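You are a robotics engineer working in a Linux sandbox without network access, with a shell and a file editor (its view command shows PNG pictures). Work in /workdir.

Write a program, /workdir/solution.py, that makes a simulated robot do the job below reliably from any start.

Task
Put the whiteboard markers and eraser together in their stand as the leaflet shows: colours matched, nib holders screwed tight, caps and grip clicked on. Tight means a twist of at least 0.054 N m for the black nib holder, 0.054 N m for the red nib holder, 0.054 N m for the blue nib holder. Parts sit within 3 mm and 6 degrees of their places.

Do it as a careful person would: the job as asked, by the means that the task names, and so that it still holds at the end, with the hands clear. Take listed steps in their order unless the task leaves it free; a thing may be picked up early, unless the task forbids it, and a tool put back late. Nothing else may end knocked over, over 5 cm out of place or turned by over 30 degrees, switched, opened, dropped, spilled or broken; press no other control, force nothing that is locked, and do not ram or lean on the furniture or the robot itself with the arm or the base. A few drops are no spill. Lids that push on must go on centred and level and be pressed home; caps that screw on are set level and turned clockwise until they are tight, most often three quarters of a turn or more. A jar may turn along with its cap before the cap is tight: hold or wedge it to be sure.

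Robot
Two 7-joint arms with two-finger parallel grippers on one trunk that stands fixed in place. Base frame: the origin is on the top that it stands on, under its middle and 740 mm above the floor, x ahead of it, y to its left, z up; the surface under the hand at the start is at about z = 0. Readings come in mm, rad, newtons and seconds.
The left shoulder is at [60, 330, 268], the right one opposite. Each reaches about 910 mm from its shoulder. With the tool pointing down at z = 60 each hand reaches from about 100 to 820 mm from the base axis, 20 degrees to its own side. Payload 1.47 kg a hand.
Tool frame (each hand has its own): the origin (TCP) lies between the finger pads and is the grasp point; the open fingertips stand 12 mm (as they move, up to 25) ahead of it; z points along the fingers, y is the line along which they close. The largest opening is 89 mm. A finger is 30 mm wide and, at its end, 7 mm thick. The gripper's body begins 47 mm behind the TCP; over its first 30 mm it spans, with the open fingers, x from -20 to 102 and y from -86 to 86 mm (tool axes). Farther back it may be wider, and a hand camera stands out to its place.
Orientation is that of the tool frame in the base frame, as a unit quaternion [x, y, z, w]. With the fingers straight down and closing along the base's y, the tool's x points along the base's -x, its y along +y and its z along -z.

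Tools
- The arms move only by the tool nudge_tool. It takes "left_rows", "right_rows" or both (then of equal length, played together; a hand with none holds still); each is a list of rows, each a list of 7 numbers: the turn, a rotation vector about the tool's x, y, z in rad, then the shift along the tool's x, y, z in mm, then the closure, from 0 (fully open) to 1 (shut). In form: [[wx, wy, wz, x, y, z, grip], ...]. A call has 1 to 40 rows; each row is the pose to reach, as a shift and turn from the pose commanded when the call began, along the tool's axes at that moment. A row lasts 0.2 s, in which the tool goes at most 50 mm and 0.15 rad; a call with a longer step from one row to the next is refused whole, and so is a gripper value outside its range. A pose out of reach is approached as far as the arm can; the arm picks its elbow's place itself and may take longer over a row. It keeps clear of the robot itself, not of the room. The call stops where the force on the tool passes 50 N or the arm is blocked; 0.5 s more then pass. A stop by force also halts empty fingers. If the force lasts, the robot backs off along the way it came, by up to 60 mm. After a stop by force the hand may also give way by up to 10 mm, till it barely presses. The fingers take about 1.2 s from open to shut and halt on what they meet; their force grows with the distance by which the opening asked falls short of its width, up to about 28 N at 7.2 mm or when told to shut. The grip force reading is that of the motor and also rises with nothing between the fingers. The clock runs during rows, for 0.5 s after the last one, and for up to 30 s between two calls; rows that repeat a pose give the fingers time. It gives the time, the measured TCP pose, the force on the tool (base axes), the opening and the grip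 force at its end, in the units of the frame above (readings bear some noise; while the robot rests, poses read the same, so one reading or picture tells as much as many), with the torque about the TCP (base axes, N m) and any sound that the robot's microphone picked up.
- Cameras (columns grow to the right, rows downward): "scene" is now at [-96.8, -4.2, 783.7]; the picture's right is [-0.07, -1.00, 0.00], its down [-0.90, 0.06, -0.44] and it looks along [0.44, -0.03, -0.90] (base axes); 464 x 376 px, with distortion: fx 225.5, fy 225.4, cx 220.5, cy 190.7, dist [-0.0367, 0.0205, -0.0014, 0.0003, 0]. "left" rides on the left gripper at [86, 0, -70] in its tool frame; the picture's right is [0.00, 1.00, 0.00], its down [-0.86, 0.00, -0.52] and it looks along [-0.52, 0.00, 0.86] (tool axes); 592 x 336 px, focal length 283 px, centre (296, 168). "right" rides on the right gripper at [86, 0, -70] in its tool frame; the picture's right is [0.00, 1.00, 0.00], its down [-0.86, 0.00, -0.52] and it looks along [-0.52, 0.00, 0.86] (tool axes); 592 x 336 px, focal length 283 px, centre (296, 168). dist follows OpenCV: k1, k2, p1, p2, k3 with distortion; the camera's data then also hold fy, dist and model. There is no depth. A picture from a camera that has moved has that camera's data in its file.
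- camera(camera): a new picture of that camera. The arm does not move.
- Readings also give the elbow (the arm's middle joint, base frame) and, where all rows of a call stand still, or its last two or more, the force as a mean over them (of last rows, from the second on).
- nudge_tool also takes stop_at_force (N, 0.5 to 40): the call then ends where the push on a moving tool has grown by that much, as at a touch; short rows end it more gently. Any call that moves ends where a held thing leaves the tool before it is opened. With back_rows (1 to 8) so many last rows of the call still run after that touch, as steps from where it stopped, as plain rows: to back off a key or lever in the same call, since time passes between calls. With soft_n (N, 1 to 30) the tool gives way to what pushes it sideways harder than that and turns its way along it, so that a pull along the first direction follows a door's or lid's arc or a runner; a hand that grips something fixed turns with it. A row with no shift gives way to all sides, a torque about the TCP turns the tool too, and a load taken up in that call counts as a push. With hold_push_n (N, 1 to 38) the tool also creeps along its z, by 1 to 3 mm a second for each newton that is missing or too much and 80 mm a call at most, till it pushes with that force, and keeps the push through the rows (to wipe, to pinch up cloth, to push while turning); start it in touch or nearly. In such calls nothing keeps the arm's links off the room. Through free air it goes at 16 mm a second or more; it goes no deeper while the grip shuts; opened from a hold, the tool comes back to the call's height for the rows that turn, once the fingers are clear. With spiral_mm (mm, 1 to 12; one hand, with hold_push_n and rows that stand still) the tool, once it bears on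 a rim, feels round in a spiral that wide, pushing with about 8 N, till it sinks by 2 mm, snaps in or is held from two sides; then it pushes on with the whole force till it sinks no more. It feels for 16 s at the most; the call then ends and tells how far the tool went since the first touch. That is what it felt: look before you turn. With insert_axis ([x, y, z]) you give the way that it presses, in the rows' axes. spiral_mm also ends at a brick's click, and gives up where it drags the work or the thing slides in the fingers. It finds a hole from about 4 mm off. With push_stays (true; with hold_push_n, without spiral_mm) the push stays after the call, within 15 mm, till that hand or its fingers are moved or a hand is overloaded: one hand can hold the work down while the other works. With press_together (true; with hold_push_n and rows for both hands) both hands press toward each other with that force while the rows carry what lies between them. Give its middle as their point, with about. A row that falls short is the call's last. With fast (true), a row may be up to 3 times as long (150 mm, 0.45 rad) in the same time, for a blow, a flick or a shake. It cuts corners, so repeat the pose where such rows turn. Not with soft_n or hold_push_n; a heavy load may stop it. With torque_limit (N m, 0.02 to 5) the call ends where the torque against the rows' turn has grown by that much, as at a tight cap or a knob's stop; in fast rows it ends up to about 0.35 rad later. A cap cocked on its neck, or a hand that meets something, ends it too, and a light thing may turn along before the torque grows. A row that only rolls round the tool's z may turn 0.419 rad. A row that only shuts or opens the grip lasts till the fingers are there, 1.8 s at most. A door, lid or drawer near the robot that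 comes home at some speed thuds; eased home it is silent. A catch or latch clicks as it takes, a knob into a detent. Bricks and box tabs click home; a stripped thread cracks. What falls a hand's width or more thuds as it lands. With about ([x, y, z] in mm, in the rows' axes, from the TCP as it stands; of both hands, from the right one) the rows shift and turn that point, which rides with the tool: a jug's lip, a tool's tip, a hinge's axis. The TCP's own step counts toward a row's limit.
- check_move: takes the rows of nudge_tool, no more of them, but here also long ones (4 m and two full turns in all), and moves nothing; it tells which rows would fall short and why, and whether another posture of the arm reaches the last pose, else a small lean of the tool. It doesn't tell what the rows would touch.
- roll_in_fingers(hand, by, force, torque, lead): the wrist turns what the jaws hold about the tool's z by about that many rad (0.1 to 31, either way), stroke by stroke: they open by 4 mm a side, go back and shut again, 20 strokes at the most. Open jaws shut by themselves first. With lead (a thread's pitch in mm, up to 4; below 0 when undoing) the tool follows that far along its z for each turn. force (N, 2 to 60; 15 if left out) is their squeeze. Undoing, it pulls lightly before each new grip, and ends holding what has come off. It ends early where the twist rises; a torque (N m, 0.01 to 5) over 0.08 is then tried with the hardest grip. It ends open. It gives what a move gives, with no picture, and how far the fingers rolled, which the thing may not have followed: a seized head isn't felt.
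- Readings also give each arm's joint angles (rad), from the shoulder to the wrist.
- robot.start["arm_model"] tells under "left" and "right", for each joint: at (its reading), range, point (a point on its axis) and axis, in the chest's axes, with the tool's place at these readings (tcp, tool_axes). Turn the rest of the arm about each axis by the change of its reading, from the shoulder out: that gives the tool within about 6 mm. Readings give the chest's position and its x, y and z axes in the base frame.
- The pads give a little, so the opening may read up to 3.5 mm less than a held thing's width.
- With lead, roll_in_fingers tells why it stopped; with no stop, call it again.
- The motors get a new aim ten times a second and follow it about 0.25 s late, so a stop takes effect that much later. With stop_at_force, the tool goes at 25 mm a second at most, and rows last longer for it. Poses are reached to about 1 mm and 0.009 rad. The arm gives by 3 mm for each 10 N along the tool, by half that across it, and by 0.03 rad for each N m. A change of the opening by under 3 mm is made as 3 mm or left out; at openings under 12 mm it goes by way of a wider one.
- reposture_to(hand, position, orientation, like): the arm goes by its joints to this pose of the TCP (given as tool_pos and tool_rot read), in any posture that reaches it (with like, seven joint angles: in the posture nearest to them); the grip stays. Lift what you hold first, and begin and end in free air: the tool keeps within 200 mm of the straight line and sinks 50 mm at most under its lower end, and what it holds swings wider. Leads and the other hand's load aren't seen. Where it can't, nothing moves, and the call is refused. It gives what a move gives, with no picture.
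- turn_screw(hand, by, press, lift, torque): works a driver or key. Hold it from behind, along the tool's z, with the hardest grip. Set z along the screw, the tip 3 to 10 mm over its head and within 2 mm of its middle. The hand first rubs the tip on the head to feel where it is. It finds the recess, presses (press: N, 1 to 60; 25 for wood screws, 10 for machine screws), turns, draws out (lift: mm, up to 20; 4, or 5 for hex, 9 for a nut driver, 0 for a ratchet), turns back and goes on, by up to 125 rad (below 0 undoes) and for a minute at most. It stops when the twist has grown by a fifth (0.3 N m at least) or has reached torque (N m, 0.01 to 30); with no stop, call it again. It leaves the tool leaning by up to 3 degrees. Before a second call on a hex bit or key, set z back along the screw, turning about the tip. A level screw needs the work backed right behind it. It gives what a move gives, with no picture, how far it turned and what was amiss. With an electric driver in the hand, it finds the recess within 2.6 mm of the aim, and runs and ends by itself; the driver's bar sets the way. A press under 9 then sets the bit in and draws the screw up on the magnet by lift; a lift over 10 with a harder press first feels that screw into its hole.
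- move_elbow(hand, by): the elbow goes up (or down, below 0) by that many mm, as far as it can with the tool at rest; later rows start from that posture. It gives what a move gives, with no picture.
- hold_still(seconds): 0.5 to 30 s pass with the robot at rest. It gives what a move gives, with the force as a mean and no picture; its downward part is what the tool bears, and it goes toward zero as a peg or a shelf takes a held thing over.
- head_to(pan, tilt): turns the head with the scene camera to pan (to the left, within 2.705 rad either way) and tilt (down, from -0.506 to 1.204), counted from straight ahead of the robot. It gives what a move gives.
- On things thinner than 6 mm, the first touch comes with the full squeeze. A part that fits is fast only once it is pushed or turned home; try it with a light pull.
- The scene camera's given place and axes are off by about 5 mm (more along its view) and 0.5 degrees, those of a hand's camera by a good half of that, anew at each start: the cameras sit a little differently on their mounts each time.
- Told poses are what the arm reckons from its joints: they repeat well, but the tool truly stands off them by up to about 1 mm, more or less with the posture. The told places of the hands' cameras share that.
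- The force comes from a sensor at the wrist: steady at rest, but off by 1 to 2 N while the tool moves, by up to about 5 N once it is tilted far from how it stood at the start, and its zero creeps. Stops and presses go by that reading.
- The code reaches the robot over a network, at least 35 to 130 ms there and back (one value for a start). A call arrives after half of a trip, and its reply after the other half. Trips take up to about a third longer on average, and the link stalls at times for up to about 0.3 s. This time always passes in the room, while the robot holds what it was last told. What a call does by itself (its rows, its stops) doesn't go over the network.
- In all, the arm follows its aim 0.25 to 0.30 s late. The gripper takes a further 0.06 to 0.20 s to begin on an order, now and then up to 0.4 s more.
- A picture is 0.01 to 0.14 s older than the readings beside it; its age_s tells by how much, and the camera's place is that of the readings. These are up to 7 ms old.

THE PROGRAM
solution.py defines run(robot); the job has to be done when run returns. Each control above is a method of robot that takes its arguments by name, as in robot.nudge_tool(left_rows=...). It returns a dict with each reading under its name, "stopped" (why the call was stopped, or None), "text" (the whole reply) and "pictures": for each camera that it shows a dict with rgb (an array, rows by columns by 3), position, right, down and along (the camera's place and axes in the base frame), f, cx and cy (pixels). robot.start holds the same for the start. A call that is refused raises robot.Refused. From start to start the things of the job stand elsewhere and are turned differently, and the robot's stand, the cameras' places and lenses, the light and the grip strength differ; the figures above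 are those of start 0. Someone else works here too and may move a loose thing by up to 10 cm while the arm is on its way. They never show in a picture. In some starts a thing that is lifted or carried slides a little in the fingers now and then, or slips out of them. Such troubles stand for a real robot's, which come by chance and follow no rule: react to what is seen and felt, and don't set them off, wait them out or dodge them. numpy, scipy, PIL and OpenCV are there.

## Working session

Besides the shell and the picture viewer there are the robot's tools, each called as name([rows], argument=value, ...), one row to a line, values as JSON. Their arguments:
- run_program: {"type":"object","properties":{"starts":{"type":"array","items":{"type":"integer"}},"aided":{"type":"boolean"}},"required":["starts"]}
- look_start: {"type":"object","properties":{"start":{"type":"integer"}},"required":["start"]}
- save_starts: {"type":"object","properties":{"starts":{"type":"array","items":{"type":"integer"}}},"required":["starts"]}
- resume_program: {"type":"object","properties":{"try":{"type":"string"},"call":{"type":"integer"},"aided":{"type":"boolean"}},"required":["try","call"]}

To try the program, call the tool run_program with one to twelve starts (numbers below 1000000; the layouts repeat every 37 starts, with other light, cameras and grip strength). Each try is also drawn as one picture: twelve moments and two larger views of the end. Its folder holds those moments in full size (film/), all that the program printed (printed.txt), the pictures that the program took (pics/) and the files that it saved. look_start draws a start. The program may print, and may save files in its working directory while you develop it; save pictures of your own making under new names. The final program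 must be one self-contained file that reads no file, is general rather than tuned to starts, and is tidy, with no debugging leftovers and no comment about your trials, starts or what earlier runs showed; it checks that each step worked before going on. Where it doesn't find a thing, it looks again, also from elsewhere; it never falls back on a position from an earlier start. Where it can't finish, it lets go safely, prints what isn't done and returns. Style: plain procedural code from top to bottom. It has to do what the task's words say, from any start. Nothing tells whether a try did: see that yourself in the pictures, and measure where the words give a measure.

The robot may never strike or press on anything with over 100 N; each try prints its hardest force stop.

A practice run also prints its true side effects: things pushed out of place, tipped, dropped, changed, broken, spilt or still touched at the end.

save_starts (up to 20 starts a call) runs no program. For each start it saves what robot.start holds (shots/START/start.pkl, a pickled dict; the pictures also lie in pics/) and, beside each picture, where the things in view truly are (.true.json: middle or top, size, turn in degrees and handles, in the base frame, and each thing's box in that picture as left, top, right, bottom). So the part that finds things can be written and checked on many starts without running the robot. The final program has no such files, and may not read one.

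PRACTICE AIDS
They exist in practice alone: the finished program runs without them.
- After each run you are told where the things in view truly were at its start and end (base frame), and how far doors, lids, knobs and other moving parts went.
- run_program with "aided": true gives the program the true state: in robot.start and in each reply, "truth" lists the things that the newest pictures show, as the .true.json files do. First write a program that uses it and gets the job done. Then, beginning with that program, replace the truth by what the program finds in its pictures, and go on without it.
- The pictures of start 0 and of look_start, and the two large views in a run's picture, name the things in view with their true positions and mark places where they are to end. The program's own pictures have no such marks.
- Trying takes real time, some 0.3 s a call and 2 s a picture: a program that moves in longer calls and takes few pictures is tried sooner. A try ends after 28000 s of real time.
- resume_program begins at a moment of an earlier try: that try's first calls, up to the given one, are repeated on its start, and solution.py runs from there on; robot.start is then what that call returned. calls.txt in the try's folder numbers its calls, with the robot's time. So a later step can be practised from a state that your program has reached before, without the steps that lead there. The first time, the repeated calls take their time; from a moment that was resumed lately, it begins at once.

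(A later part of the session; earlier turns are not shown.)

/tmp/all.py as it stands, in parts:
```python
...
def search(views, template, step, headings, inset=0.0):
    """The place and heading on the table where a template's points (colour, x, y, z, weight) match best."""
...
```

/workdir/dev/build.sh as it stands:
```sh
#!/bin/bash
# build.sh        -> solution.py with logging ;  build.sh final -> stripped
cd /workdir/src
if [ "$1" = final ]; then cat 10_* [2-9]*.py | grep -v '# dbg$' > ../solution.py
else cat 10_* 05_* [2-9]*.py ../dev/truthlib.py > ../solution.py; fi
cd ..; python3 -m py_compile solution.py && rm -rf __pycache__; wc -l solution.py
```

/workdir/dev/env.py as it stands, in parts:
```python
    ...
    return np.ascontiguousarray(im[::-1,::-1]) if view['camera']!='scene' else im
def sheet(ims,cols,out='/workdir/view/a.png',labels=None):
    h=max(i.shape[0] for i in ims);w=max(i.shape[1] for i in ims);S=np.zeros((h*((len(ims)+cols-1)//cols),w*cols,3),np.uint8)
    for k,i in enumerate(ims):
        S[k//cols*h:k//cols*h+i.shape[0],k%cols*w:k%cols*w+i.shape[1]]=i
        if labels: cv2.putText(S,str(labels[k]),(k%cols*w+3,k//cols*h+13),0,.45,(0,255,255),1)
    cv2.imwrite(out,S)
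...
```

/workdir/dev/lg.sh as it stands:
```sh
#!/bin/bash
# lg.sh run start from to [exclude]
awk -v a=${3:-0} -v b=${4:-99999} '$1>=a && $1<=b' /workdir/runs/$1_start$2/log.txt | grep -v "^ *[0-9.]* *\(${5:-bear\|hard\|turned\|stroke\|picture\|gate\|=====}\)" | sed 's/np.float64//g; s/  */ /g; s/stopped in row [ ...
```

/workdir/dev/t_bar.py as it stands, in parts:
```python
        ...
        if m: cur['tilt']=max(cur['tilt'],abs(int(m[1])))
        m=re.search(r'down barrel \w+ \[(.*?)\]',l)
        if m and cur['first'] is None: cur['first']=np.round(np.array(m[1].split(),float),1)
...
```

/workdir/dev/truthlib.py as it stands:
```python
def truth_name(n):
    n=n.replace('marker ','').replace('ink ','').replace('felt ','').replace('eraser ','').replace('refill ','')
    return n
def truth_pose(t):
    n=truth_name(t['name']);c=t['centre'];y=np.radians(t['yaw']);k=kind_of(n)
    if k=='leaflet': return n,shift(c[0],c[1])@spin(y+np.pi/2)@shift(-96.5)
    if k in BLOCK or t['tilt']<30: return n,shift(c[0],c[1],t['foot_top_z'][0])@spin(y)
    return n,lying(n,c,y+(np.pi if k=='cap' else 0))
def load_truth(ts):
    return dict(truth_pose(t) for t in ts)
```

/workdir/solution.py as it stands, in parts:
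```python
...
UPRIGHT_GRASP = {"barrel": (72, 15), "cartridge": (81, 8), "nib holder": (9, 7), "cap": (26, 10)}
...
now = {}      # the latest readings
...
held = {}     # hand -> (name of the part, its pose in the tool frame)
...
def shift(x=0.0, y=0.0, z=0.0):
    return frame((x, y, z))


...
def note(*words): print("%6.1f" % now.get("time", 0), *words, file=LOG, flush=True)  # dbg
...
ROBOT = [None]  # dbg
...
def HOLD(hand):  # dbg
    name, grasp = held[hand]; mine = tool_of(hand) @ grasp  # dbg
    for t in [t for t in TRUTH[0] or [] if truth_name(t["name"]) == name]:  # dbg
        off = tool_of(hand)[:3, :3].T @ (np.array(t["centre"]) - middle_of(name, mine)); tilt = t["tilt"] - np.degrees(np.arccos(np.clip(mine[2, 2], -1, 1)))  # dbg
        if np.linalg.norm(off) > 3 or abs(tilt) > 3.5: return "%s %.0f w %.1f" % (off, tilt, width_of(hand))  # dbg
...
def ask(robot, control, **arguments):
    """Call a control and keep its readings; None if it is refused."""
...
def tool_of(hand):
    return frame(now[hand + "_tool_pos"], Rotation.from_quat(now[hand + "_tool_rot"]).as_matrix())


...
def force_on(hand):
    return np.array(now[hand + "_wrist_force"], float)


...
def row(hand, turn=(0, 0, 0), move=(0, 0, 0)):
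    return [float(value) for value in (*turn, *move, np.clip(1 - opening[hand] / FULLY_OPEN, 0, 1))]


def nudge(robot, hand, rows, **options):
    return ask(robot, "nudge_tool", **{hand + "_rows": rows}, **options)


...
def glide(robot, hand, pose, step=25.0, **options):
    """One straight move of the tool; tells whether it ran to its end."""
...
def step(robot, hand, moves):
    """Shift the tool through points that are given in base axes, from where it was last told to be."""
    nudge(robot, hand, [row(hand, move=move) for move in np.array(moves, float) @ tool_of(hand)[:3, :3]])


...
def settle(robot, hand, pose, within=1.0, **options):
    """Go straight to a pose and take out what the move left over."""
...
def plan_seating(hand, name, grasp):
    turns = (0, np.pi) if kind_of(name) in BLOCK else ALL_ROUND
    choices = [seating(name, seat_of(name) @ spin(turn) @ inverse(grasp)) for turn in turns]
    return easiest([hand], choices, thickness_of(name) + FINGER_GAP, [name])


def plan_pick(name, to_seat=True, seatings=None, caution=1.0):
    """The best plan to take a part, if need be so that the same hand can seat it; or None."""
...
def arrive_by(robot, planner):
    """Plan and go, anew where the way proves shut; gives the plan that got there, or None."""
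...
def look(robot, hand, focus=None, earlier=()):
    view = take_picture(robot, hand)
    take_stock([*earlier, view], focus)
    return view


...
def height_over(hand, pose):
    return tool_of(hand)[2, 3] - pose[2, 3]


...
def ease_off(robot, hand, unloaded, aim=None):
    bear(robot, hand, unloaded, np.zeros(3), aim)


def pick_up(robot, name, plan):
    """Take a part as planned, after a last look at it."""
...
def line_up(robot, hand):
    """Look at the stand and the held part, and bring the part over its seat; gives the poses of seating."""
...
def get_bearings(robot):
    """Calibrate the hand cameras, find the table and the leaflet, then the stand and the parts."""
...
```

```bash
cd /workdir; cat > dev/t_taps.py <<'E'
import re,sys,numpy as np
import matplotlib; matplotlib.use('Agg'); import matplotlib.pyplot as plt
cases=[c.split(':') for c in sys.argv[1:]]
fig,ax=plt.subplots(2,(len(cases)+1)//2,figsize=(15,9));ax=ax.ravel()
for a,(run,col) in zip(ax,cases):
    on=False;P=[];h0=None;last=None
    for l in open('/workdir/runs/%s/log.txt'%run):
        if 'gripped' in l: on=('%s barrel'%col in l) and not P
        if not on: continue
        m=re.search(r'down barrel \w+ \[(.*?)\]',l)
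        if m: h0=float(m[1].split()[2]); P.append(('d',h0))
        m=re.search(r'tap (\S+) \[(.*?)\] \[(.*?)\]',l)
        if m: P.append((np.array(m[2].split(),float),h0+float(m[1]),np.array(m[3].split(),float)))
    k=0
    for p in P:
        if isinstance(p[0],str): continue
        a.text(*p[0],'%d:%.0f'%(k,p[1]),fontsize=7,color='r' if p[1]<26 else 'k');a.arrow(*p[0],*(p[2][:2]*.2),color='b',width=.003);k+=1
    a.set_title(run+col+str([p[1] for p in P if isinstance(p[0],str)][:7]),fontsize=8);a.axis('equal')
plt.tight_layout();plt.savefig('/workdir/view/a.png',dpi=95)
E
python3 -c "import matplotlib" 2>&1; W=100 dev/lg.sh 033 58 100 260 'bear\|hard\|turned\|stroke\|picture\|noted\|shade\|follow\|hold' | awk '/gripped blue barrel/{p=1} p' | head -62 | cut -d' ' -f3- | paste - - 
```

```text
Traceback (most recent call last):
  File "<string>", line 1, in <module>
    import matplotlib
ModuleNotFoundError: No module named 'matplotlib'
gripped blue barrel left 20.9 [ 0.33 -0.41 -0.5 ] [-0.3 -0.3 0.3]	down barrel True [ 0.3 -0.03 23.4 ] [ 1.2 -0.1 0.3] 20.9
tap -0.1 [267.3 168.7] [-0.4 0.2 6.7]	tap -0.1 [266.8 169.6] [-1.2 -0.9 7. ]
tap -0.0 [267.1 168.8] [-1.9 1.7 8. ]	tap -0.0 [267.7 169.9] [-2.8 -0.8 7.4]
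tap -0.1 [266.1 169. ] [0.9 1.7 7.2]	tap -0.0 [268. 168.9] [-3.2 1.5 8.5]
tap -0.1 [266.7 170.2] [-1.4 -2. 7.2]	tap -0.3 [266.3 168.5] [0.4 4.4 8.3]
tap -0.2 [268. 169.6] [-3.5 0. 7.9]	tap -0.2 [266. 169.7] [ 0.8 -0.5 6.4]
tap -0.3 [267.4 168. ] [-1.6 3.6 8.3]	tap -0.2 [267.7 170.3] [-2.5 -2.3 6.2]
tap -0.3 [265.8 168.5] [1.6 2.6 6.6]	tap -0.2 [268.8 169. ] [-4.8 0.6 8.3]
tap -0.1 [266.2 170.4] [-0.1 -2.7 5.6]	tap -0.2 [266.3 167.9] [0.1 5.2 8.3]
tap -0.3 [268.5 170.2] [-4.6 -2.2 7.4]	tap -0.4 [265.3 169.8] [2.7 0.4 5.3]
tap -0.2 [268.4 167.8] [-4. 2.6 9.3]	tap -0.3 [267. 170.8] [-0.8 -4.1 4.7]
tap -0.3 [265.6 168.3] [2.5 5.1 7.7]	tap -0.3 [268.9 169.6] [-5.3 0.3 9.6]
tap -0.5 [265.4 170.5] [ 2.8 -1.4 5.1]	down barrel True [ 0.45 -0.28 26.8 ] [-0.3 0.4 0.8] 20.3
tap -0.2 [263.1 171.2] [-0.4 1.5 7.1]	tap -0.2 [262.9 171.6] [-1.4 0.7 7.1]
tap -0.0 [263.3 170.3] [-0.4 1. 6.8]	tap -0.2 [264.3 172.6] [-1. 0.3 6.8]
tap -0.3 [261.7 171.2] [-1.5 0.9 7.3]	tap -0.1 [264.7 170.5] [-2. -0.3 7.6]
tap -0.4 [262.7 173.1] [-0.6 0.8 7.1]	tap -0.3 [262.6 169.4] [-0.9 0.7 7.1]
tap -0.3 [265.1 171.7] [-1.7 0.2 7.3]	tap -0.4 [260.8 172.2] [-1.3 1.4 7.6]
tap -0.5 [264.4 169.4] [-1.3 0.9 7.2]	tap -0.4 [264.2 173.6] [-1.1 -0.2 6.8]
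tap -0.3 [261.2 170.2] [-1.4 0.7 7.2]	tap -0.5 [266.2 170.5] [-1.5 -0.3 6.7]
tap -0.4 [261.7 173.7] [-1.5 1.2 7.8]	tap -0.4 [262.9 168.8] [-1.1 0.9 7.2]
tap -0.7 [265.3 173.4] [-0.9 1.2 7. ]	tap -0.4 [259.8 172. ] [-1.4 0.9 8. ]
tap -0.6 [265.4 169.3] [-0.7 1.3 7.6]	tap -0.5 [262.9 174.5] [-2.2 -0.8 7.6]
tap -0.6 [261.1 169.1] [-1.3 0.8 7.3]	tap -0.6 [266.7 172. ] [-0.9 0.2 7. ]
tap -0.5 [259.7 173.8] [-1.6 1.6 8.3]	down barrel True [-0.1 0.39 25.2 ] [ 0.1 0.2 -0.2] 20.3
tap -2.9 [269.6 166.6] [-0.3 1. 1. ]	down barrel True [-0.4 0.29 22.3 ] [-0.4 1.3 0.6] 20.3
tap -0.0 [269.9 166.3] [-2.6 2.8 8.1]	tap -3.5 [269.7 166.6] [-0.2 0.2 0.2]
down barrel True [-0.5 0.79 6.5 ] [-0.1 0.6 0.1] 20.3	shown blue barrel 1.00
===== black cartridge	plan black cartridge left (0.0, (0.24), (0.84))
gripped black cartridge left 12.1 [ 0.6 -0.65 0.36] [-0.3 -0.5 0.6]	down cartridge False [-0.28 0.56 -0.14] [ 0. 0.1 -0.1] 12.1
shown black cartridge 1.00	===== red cartridge
```

```bash
cd /workdir; cat > dev/exp_bar.py <<'E'

def wrench(robot, hand):
    ask(robot, "hold_still", seconds=0.5)
    return force_on(hand), np.array(now[hand + "_moment"])


def run(robot):
    ROBOT[0] = robot
    UPRIGHT_GRASP["barrel"] = (62, 24)
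    get_bearings(robot)
    name = "red barrel"
    plan = plan_pick(name); hand = plan[1]
    assert pick_up(robot, name, plan)
    grasp = held[hand][1]
    plan = arrive_by(robot, lambda: plan_seating(hand, name, grasp)); settle(robot, hand, plan[3][1])
    high, above, let_go = line_up(robot, hand)
    note("tool", above[:3, :3].ravel(), "grasp", grasp[:3, 3])
    near = shift(z=-12) @ above
    for r, n in ((0, 1), (0.8, 6), (1.6, 8), (2.6, 8), (0, 1)):
        for k in range(n):
            a = 2 * np.pi * (k + r) / n; off = np.array([r * np.cos(a), r * np.sin(a), 0])
            glide(robot, hand, shift(*off) @ near); glide(robot, hand, shift(*off) @ near)
            F0, M0 = wrench(robot, hand)
            glide(robot, hand, shift(z=-18) @ tool_of(hand), 2.5, stop_at_force=3.5)
            t = tool_of(hand); h0 = height_over(hand, let_go); e = (t - let_go)[:2, 3]
            out = ""
            if h0 > 17:
                step(robot, hand, [(0, 0, -2), (0, 0, -3.5)])
                F, M = wrench(robot, hand); F, M = F - F0, M - M0
                L = (tool_of(hand) @ grasp)[2, 3] - tool_of(hand)[2, 3]
                h1 = height_over(hand, let_go)
                c = np.array([(L * F[0] - 1000 * M[1]) / F[2], (1000 * M[0] + L * F[1]) / F[2]]) - (tool_of(hand) @ grasp - tool_of(hand))[:2, 3]
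                out = "h1 %.1f F %s M %s c %s" % (h1, F.round(1), (1000 * M).round(), c.round(1))
                for turn in (0.4, -0.4):
                    nudge(robot, hand, [row(hand, (0, 0, turn * j / 2)) for j in (1, 2)])
                    out += " tw %.1f %s" % (height_over(hand, let_go), (force_on(hand) - F0).round(1))
                ease_off(robot, hand, F0)
            note("T", off[:2].round(1), e.round(1), "h0 %.1f" % h0, out, HOLD(hand) or "")
            glide(robot, hand, shift(z=-height_over(hand, near)) @ tool_of(hand), 8)
    look(robot, hand)
E
dev/build.sh; cat dev/exp_bar.py >> solution.py
```

```text
2066 solution.py
```

run_program(starts=[58,59], aided=true)

```text
start 58: the program ran to its end; ended at 331 s after 275 calls; force stops 0; side effects: refill red barrel is still touched; picture: runs/034_start58/film.png
truly, at the start (base frame, mm): marker stand middle [273.0, 163.0, 18.0], turned 13.0 degrees; black marker barrel middle [285.0, 341.0, 48.0], turned -82.0 degrees; black ink cartridge middle [348.0, 295.0, 49.0], turned -82.0 degrees; red marker barrel middle [293.0, 287.0, 48.0], turned -82.0 degrees; red ink cartridge middle [332.0, 404.0, 49.0], turned -82.0 degrees; blue marker barrel middle [277.0, 395.0, 48.0], turned -82.0 degrees; blue ink cartridge middle [340.0, 349.0, 49.0], turned -82.0 degrees; felt pad middle [313.0, 12.0, 9.0], turned 161.0 degrees; black nib holder middle [433.0, -281.0, 9.0], turned 164.0 degrees; black marker cap middle [429.0, 38.0, 11.0], turned -43.0 degrees; red nib holder middle [179.0, -109.0, 9.0], turned -123.0 degrees; red marker cap middle [329.0, -206.0, 11.0], turned -170.0 degrees; blue nib holder middle [256.0, -251.0, 9.0], turned -58.0 degrees; blue marker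 cap middle [482.0, -127.0, 11.0], turned -38.0 degrees; eraser grip middle [351.0, -106.0, 10.0], turned -162.0 degrees; leaflet middle [599.0, 197.0, 133.0], turned -94.0 degrees
truly, at the end (base frame, mm): marker stand middle [273.0, 160.0, 18.0], turned 14.0 degrees; black marker barrel middle [284.0, 341.0, 48.0], turned -82.0 degrees; black ink cartridge middle [348.0, 294.0, 49.0], turned -82.0 degrees; red marker barrel middle [212.0, 154.0, 86.0], turned -97.0 degrees; red ink cartridge middle [332.0, 403.0, 49.0], turned -82.0 degrees; blue marker barrel middle [276.0, 395.0, 48.0], turned -82.0 degrees; blue ink cartridge middle [340.0, 349.0, 49.0], turned -82.0 degrees; felt pad middle [313.0, 12.0, 9.0], turned 161.0 degrees; black nib holder middle [433.0, -281.0, 9.0], turned 164.0 degrees; black marker cap middle [429.0, 38.0, 11.0], turned -43.0 degrees; red nib holder middle [179.0, -109.0, 9.0], turned -123.0 degrees; red marker cap middle [329.0, -206.0, 11.0], turned -170.0 degrees; blue nib holder middle [256.0, -251.0, 9.0], turned -58.0 degrees; eraser grip middle [351.0, -106.0, 10.0], turned -162.0 degrees; refill rack middle [312.0, 345.0, 15.0], turned -82.0 degrees; leaflet middle [599.0, 197.0, 133.0], turned -94.0 degrees

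start 59: the program ran to its end; ended at 355 s after 302 calls; force stops 0; side effects: refill red barrel is still touched; picture: runs/034_start59/film.png
truly, at the start (base frame, mm): marker stand middle [227.0, 92.0, 18.0], turned -87.0 degrees; black ink cartridge middle [354.0, 346.0, 49.0], turned -92.0 degrees; red marker barrel middle [298.0, 348.0, 48.0], turned -92.0 degrees; red ink cartridge middle [358.0, 456.0, 49.0], turned -92.0 degrees; blue ink cartridge middle [356.0, 401.0, 49.0], turned -92.0 degrees; felt pad middle [393.0, -83.0, 9.0], turned -97.0 degrees; black nib holder middle [278.0, -146.0, 9.0], turned -47.0 degrees; black marker cap middle [239.0, -357.0, 11.0], turned -61.0 degrees; red nib holder middle [309.0, 36.0, 9.0], turned 72.0 degrees; red marker cap middle [149.0, -116.0, 11.0], turned -161.0 degrees; blue nib holder middle [18.0, -148.0, 9.0], turned 45.0 degrees; blue marker cap middle [102.0, 107.0, 11.0], turned -40.0 degrees; eraser grip middle [359.0, -226.0, 10.0], turned 107.0 degrees; leaflet middle [561.0, 221.0, 133.0], turned -95.0 degrees; refill rack middle [328.0, 402.0, 15.0], turned -92.0 degrees
truly, at the end (base frame, mm): marker stand middle [225.0, 95.0, 18.0], turned -86.0 degrees; black marker barrel middle [300.0, 403.0, 48.0], turned -92.0 degrees; black ink cartridge middle [353.0, 346.0, 49.0], turned -92.0 degrees; red marker barrel middle [229.0, 155.0, 86.0], turned -144.0 degrees; red ink cartridge middle [358.0, 455.0, 49.0], turned -92.0 degrees; blue marker barrel middle [302.0, 458.0, 48.0], turned -92.0 degrees; blue ink cartridge middle [356.0, 400.0, 49.0], turned -92.0 degrees; felt pad middle [393.0, -83.0, 9.0], turned -97.0 degrees; black nib holder middle [278.0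, -146.0, 9.0], turned -47.0 degrees; black marker cap middle [239.0, -357.0, 11.0], turned -61.0 degrees; red nib holder middle [309.0, 36.0, 9.0], turned 72.0 degrees; red marker cap middle [149.0, -116.0, 11.0], turned -161.0 degrees; blue nib holder middle [18.0, -148.0, 9.0], turned 45.0 degrees; blue marker cap middle [102.0, 107.0, 11.0], turned -40.0 degrees; eraser grip middle [359.0, -226.0, 10.0], turned 107.0 degrees; refill rack middle [328.0, 402.0, 15.0], turned -92.0 degrees
```

```bash
cd /workdir; for s in 58 59; do grep " T \| tool " runs/034_start$s/log.txt | cut -c8- | sed 's/\[ */[/g; s/  */ /g; s/\. / /g; s/\.\]/]/g' | cut -c1-170; echo; done
```

```text
tool [-0.57 0.82 0 0.82 0.57 0 0 0 -1 ] grasp [-0 -0 63.3]
T [0 0] [0.2 0.5] h0 27.5 h1 27.7 F [-0.8 -1.9 5.9] M [-140 10 -10] c [6.8 -3.2] tw 27.8 [0.7 0.5 4.9] tw 26.9 [-1.7 0.7 3.6] 
T [0.5 0.6] [0.6 1.1] h0 27.4 h1 27.4 F [-0.7 -1.6 5.7] M [-50 -10 -10] c [9 8.8] tw 27.6 [-0.6 0.8 4.3] tw 27.5 [-1.1 -0.6 5.3] 
T [-0.2 0.8] [-0.6 0.6] h0 27.8 h1 27.7 F [-0.3 -1.4 5.8] M [-130 30 -20] c [-2 -7.1] tw 27.7 [0.2 0.9 4.7] tw 27.6 [-0.3 -0.6 5.5] [-2.94 0.03 -0.7 ] 1 w 20.9
T [-0.8 0.2] [-0.4 0.4] h0 27.4 h1 27.5 F [-0.6 -1.5 5.6] M [-120 -20 -20] c [10.2 -4.4] tw 27.6 [0.1 1 4.3] tw 27.5 [-1 -1.1 5.4] 
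T [-0.5 -0.6] [-1 -0.7] h0 27.7 h1 27.6 F [-0.3 -1.7 6.1] M [-140 90 10] c [-11.8 -5.6] tw 27.7 [1.2 -1.5 5.6] tw 27.6 [-0.5 0.6 4.4] 
T [0.2 -0.8] [0.6 -0.8] h0 27.8 h1 27.6 F [-0.6 -1.6 5.6] M [-60 0 -10] c [6.2 7.7] tw 27.5 [0.1 1.3 4 ] tw 27.4 [-1.3 0 5.7] 
T [0.8 -0.2] [0.8 0.8] h0 27.7 h1 27.7 F [-0.6 -1.2 5.6] M [-110 10 -20] c [5.1 -5.6] tw 27.4 [-0.1 1.4 4.3] tw 27.4 [-1.1 -1.4 5.9] [-2.99 -0.07 -0.59] 1 w 20.9
T [0.5 1.5] [0.1 1.6] h0 27.6 h1 27.6 F [-0.6 -0.6 5.2] M [-10 20 0] c [2.9 5.4] tw 27.5 [0.4 1 4.7] tw 23.9 [-1 1.9 0.2] 
T [-0.7 1.4] [-0.8 1.8] h0 26.1 h1 23.9 F [-1.6 2.1 0.9] M [110 90 0] c [12.4 -25.4] tw 23.7 [-0.5 2.4 -0.5] tw 23.2 [-0.8 1.2 0.2] 
T [-1.5 0.5] [-1.6 1.3] h0 15.9 
T [-1.4 -0.7] [-1.4 0.5] h0 23.5 h1 23.4 F [-0.6 0.2 5.7] M [-10 80 0] c [-7.4 -4.1] tw 20.4 [1.2 3.5 -0.6] tw 19.9 [0.1 2 -0.2] 
T [-0.5 -1.5] [-1.2 -0.9] h0 25.0 h1 21.6 F [-0.4 2.7 0.9] M [130 -10 0] c [39.2 -45.6] tw 21.5 [0.6 2 0 ] tw 21.2 [0.2 1.7 -0.4] 
T [0.7 -1.4] [0.8 -0.7] h0 27.5 h1 27.5 F [-0.5 -2.1 6.1] M [-60 -10 -10] c [6.7 12.2] tw 27.4 [1.2 0.3 4 ] tw 27.4 [-0.2 -1.3 5.3] 
T [1.5 -0.5] [1.9 -0.5] h0 27.7 h1 27.6 F [-0.6 -1.7 6 ] M [-140 -20 -20] c [10 -5.6] tw 27.5 [0.2 1 4.2] tw 27.6 [-0.8 -2.1 6.1] 
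T [1.4 0.7] [1.6 1.7] h0 27.6 h1 27.2 F [-0.7 -1.7 5.9] M [-130 -50 -10] c [15.4 -3.5] tw 27.2 [-0.1 0.8 4.3] tw 27.2 [-0.6 -1.7 5.8] 
T [-1.2 2.3] [-1.4 2.8] h0 27.2 h1 27.2 F [-0.6 -1.7 6.1] M [-100 -20 -20] c [9.2 1 ] tw 27.2 [-0.4 -1.8 5.8] tw 27.4 [-0.3 -2.2 6.5] 
T [-2.5 0.8] [-2.8 0.1] h0 27.3 h1 27.1 F [-0.1 -1.7 6.2] M [-120 110 20] c [-16.8 -2.1] tw 27.4 [-0.8 -1.6 5.7] tw 27.4 [-0.1 -0.9 5.4] 
T [-2.3 -1.2] [-1.6 -0.7] h0 16.9 
T [-0.8 -2.5] [-1.4 -1.8] h0 19.4 h1 16.8 F [0.1 0.2 -0.1] M [-10 20 0] c [262.9 226.4] tw 16.9 [0.4 2.1 0.1] tw 16.7 [-0.3 1.5 0.5] 
T [1.2 -2.3] [1.8 -3.3] h0 27.7 h1 27.4 F [-0.4 -1.8 6.1] M [-140 10 -20] c [2.5 -4.3] tw 27.4 [1.4 0.2 4.8] tw 27.4 [-1.4 -1.2 6.4] 
T [2.5 -0.8] [2.5 -0.6] h0 27.4 h1 27.4 F [-0.7 -1.8 6.3] M [-180 0 -20] c [6.6 -10.7] tw 27.6 [1.1 0.3 4.5] tw 27.5 [-1.2 -1.2 6.3] 
T [2.3 1.2] [2.6 1.4] h0 27.3 h1 27.4 F [-0.7 -1.7 6.2] M [-150 -40 -20] c [13.2 -6.8] tw 27.4 [0.5 0.8 4.7] tw 27.4 [-1 -1.5 6.1] 
T [0.8 2.5] [0.6 2.6] h0 27.3 h1 27.3 F [-0.6 -0.3 5.6] M [-80 40 0] c [-0.4 -10.7] tw 27.5 [0.6 1.5 4.4] tw 27.3 [-1 -1.9 6.7] 
T [0 0] [-0.7 -0.5] h0 26.1 h1 22.3 F [-0.2 -0.4 -0.1] M [0 -10 10] c [-226.4 -253.4] tw 22.4 [-0.2 -0.4 0 ] tw 22.5 [-0.6 -0.8 0.3] 

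tool [0.89 0.35 0.28 0.34 -0.94 0.1 0.3 0 -0.96] grasp [-18.32 0 60.53]
T [0 0] [1.4 -0.3] h0 15.9 
T [0.5 0.6] [0.5 -0.2] h0 26.8 h1 24.5 F [1.9 -1.2 1.7] M [40 -60 20] c [-36.2 67.6] tw 21.5 [1.4 -6.1 0.7] tw 24.0 [-0.8 1.5 0.3] 
T [-0.2 0.8] [-0.4 0.7] h0 28.1 h1 27.7 F [-0.7 1.4 3.7] M [50 -30 -20] c [19.5 -10.9] tw 22.5 [0.4 -5 -0.1] tw 25.8 [-0.4 2.5 0.4] 
T [-0.8 0.2] [-0.9 1.6] h0 24.4 h1 24.4 F [-0.4 0.9 5.2] M [-30 60 0] c [-7.1 -17.1] tw 18.2 [-0.5 -6 0.5] tw 21.0 [-0.4 2 -0.1] 
T [-0.5 -0.6] [-0.2 -0.5] h0 28.5 h1 28.4 F [-0.1 -1.8 5.8] M [-110 50 10] c [-7.9 0.6] tw 23.1 [-0.1 -4.5 0.2] tw 26.0 [-0.1 2.7 0.1] 
T [0.2 -0.8] [-0.4 -0.7] h0 28.5 h1 28.4 F [-0.4 -2 6.1] M [-110 30 20] c [-1.1 2.4] tw 22.9 [-0.1 -6 1.2] tw 25.8 [-1.4 2.6 0.6] 
T [0.8 -0.2] [1.6 -0.4] h0 28.5 h1 28.5 F [-0.5 -1.5 6.1] M [-160 50 10] c [-3.1 -10.8] tw 27.6 [-1.2 -4.2 7.6] tw 25.9 [-1.2 2.8 1.5] 
T [0.5 1.5] [-0.3 2.2] h0 26.7 h1 24.3 F [0.5 0.5 2.4] M [-70 80 -10] c [-47 -42.3] tw 20.8 [0.4 -5.2 0.2] tw 24.1 [-0.3 2.5 0.4] 
T [-0.7 1.4] [-0.7 2.1] h0 28.3 h1 28.3 F [0.4 -1.5 6 ] M [-160 160 10] c [-31.2 -10.9] tw 22.5 [-0.1 -5.4 1.5] tw 25.3 [-0.2 3.3 0.6] 
T [-1.5 0.5] [-2 0.2] h0 28.5 h1 28.5 F [-0.5 -1.8 6.6] M [-120 70 10] c [-6.3 -0.9] tw 25.7 [0.5 -6.4 6 ] tw 25.9 [1.2 3.5 -0.2] 
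T [-1.4 -0.7] [-1.5 -0.3] h0 28.4 h1 28.0 F [0.1 -1.9 6.3] M [-120 110 30] c [-18.8 -0.4] tw 25.7 [1.7 -4.7 3.9] tw 25.8 [1.3 4.1 0.2] 
T [-0.5 -1.5] [-0.3 -1.2] h0 28.0 h1 28.0 F [0.1 -2.2 5.7] M [-100 110 40] c [-20.2 7.2] tw 23.6 [0.4 -1.6 -0.3] tw 26.6 [-0.4 5.1 -0.7] 
T [0.7 -1.4] [0.5 -1 ] h0 28.1 h1 28.1 F [-0.5 -1.5 5.3] M [-110 50 10] c [-3.9 -3.4] tw 27.4 [-0.4 -3 6 ] tw 27.5 [-1.1 2.3 3.8] 
T [1.5 -0.5] [0.8 0 ] h0 27.9 h1 28.0 F [-0.6 -0.3 5.3] M [-140 20 -20] c [2.8 -23.4] tw 27.9 [-0.2 -3.2 7.9] tw 27.2 [-1.8 2.4 4 ] 
T [1.4 0.7] [1.3 0.6] h0 27.9 h1 27.9 F [0.4 -1.8 5.3] M [-120 130 30] c [-29.6 -1.6] tw 27.6 [0.4 -2.5 5.8] tw 27.4 [-1.7 0.6 4.8] 
T [-1.2 2.3] [-2.2 2.3] h0 23.5 h1 23.4 F [-0.2 0.3 5.7] M [-130 -10 -10] c [4 -26.2] tw 17.4 [1.3 -4.1 0 ] tw 20.7 [0.4 2.3 -0.8] 
T [-2.5 0.8] [-2.7 1.7] h0 26.8 h1 24.0 F [-0.2 2.1 1.1] M [200 10 20] c [1.8 60.7] tw 21.0 [0.8 -5 0 ] tw 23.6 [1.2 1.3 0.3] 
T [-2.3 -1.2] [-2 -0.8] h0 27.7 h1 27.6 F [-0.4 -0.8 6.4] M [-230 80 0] c [-8.8 -28.1] tw 22.9 [-0.2 -2.6 -0.1] tw 25.5 [-0.7 4.7 -0.6] 
T [-0.8 -2.5] [-0.6 -2.1] h0 27.9 h1 27.9 F [-0.5 -0.3 6 ] M [-160 40 -10] c [-2 -23.7] tw 26.3 [-1.7 -3 5.8] tw 25.5 [-1.7 5.9 1.5] 
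T [1.2 -2.3] [1.4 -2.2] h0 27.5 h1 27.7 F [-0.4 -1.2 6.3] M [-240 70 -20] c [-7.5 -25.8] tw 27.3 [-1.1 -3.3 6.8] tw 27.0 [-3.2 2.9 4.4] 
T [2.5 -0.8] [2.3 -0.1] h0 27.4 h1 27.1 F [-0.9 -1.5 5.3] M [-180 -20 -20] c [14.2 -16 ] tw 27.1 [-0.6 -3.2 7.6] tw 26.9 [-1.4 0.9 4.1] 
T [2.3 1.2] [1.9 1.4] h0 27.1 h1 27.1 F [-0.2 -1.5 5.1] M [50 90 50] c [-15.7 27.9] tw 27.0 [-0.9 -3.7 7.8] tw 26.9 [-1.7 0.2 4.9] 
T [0.8 2.5] [1.2 3.4] h0 26.7 h1 26.7 F [-0.3 -1.8 5.7] M [-40 70 20] c [-9.6 12.5] tw 27.0 [1.2 -3.4 7.6] tw 26.9 [1.3 0.7 5.4] [-2.21 -0.11 -2.09] 3 w 20.3
T [0 0] [0.1 0.4] h0 26.9 h1 26.9 F [-1.3 -0.3 5.3] M [-60 -40 -10] c [22.6 -8.2] tw 26.6 [-0.7 -2.7 7.6] tw 26.2 [-1.8 1.7 4.3] 
```

```bash
cd /workdir; wc -l src/*.py; dev/build.sh; grep -n "^def " src/60_skills.py src/70_job.py src/50_planning.py src/30_motion.py
```

```text
    21 src/05_debug.py
   302 src/10_geometry.py
   131 src/20_clearance.py
   223 src/30_motion.py
   339 src/40_vision.py
   341 src/45_recognition.py
   211 src/50_planning.py
   406 src/60_skills.py
    82 src/70_job.py
  2056 total
2066 solution.py
src/60_skills.py:3:def arrive(robot, plan):
src/60_skills.py:13:def arrive_by(robot, planner):
src/60_skills.py:22:def look(robot, hand, focus=None, earlier=()):
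src/60_skills.py:28:def look_from(robot, plan, focus=None, earlier=()):
src/60_skills.py:36:def scan(robot, names):
src/60_skills.py:61:def find(robot, names):
src/60_skills.py:66:def is_in_place(robot, name):
src/60_skills.py:77:def find_open_end(robot, name):
src/60_skills.py:89:def grips(hand, thickness):
src/60_skills.py:93:def holds_well(hand):
src/60_skills.py:98:def height_over(hand, pose):
src/60_skills.py:102:def bear(robot, hand, unloaded, push, aim=None):
src/60_skills.py:115:def ease_off(robot, hand, unloaded, aim=None):
src/60_skills.py:119:def pick_up(robot, name, plan):
src/60_skills.py:158:def rake_out(robot, name):
src/60_skills.py:176:def release(robot, hand, pose, way_out):
src/60_skills.py:184:def lay_down(robot, hand):
src/60_skills.py:209:def line_up(robot, hand):
src/60_skills.py:230:def tap_round(robot, hand, spots):
src/60_skills.py:242:def level_shift(tool, across, along):
src/60_skills.py:246:def feel_slide(robot, hand, above, name):
src/60_skills.py:259:def lower_into_seat(robot, hand, let_go, entrance):
src/60_skills.py:280:def put_in(robot, hand):
src/60_skills.py:308:def over_seat(robot, name, plan, width):
src/60_skills.py:324:def twist(robot, hand, angle, **options):
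src/60_skills.py:329:def screw_tight(robot, name):
src/60_skills.py:366:def twist_home(robot, hand, aim, unloaded, stroke):
src/60_skills.py:384:def press_home(robot, name):
src/70_job.py:3:def get_bearings(robot):
src/70_job.py:22:def bring_to_seat(robot, name):
src/70_job.py:49:def fit_part(robot, name):
src/70_job.py:69:def run(robot):
src/50_planning.py:5:def easiest(hands, choices, width, skip=(), caution=1.0):
src/50_planning.py:15:def plan_view(point, away, slants, headings=ALL_ROUND[::2], hands=HANDS, skip=()):
src/50_planning.py:26:def finger_corners(tool, name):
src/50_planning.py:30:def lowered(tool, name, height):
src/50_planning.py:35:def pinching(name, point, heading, lean, height):
src/50_planning.py:41:def span_of(name, tool):
src/50_planning.py:46:def grasps_of(name):
src/50_planning.py:68:def plain_grasps_of(name):
src/50_planning.py:81:def seating(name, tool):
src/50_planning.py:90:def plan_seating(hand, name, grasp):
src/50_planning.py:96:def plan_pick(name, to_seat=True, seatings=None, caution=1.0):
src/50_planning.py:117:def plan_move(name):
src/50_planning.py:122:def ways_out(name):
src/50_planning.py:139:def plan_rake(name):
src/50_planning.py:152:def table_cells(step):
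src/50_planning.py:162:def plan_laying(hand):
src/50_planning.py:187:def plan_strokes(name):
src/50_planning.py:200:def plan_press(name):
src/30_motion.py:3:def ask(robot, control, **arguments):
src/30_motion.py:23:def joints_of(hand):
src/30_motion.py:27:def tool_of(hand):
src/30_motion.py:31:def width_of(hand):
src/30_motion.py:35:def force_on(hand):
src/30_motion.py:39:def balls_of(hand):
src/30_motion.py:43:def row(hand, turn=(0, 0, 0), move=(0, 0, 0)):
src/30_motion.py:47:def nudge(robot, hand, rows, **options):
src/30_motion.py:51:def set_fingers(robot, hand, width):
src/30_motion.py:59:def glide(robot, hand, pose, step=25.0, **options):
src/30_motion.py:68:def step(robot, hand, moves):
src/30_motion.py:73:def is_at(hand, pose, within=1.0):
src/30_motion.py:78:def settle(robot, hand, pose, within=1.0, **options):
src/30_motion.py:88:def find_way(hand, goal, solids, other_arm):
src/30_motion.py:131:def apart(hand, first, second):
src/30_motion.py:137:def follow(robot, hand, goal):
src/30_motion.py:164:def rest_postures(hand):
src/30_motion.py:171:def stand_aside(robot, hand, needed=()):
src/30_motion.py:183:def travel(robot, hand, chain):
src/30_motion.py:191:def reach(hand, poses, balls, solids, caution):
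```

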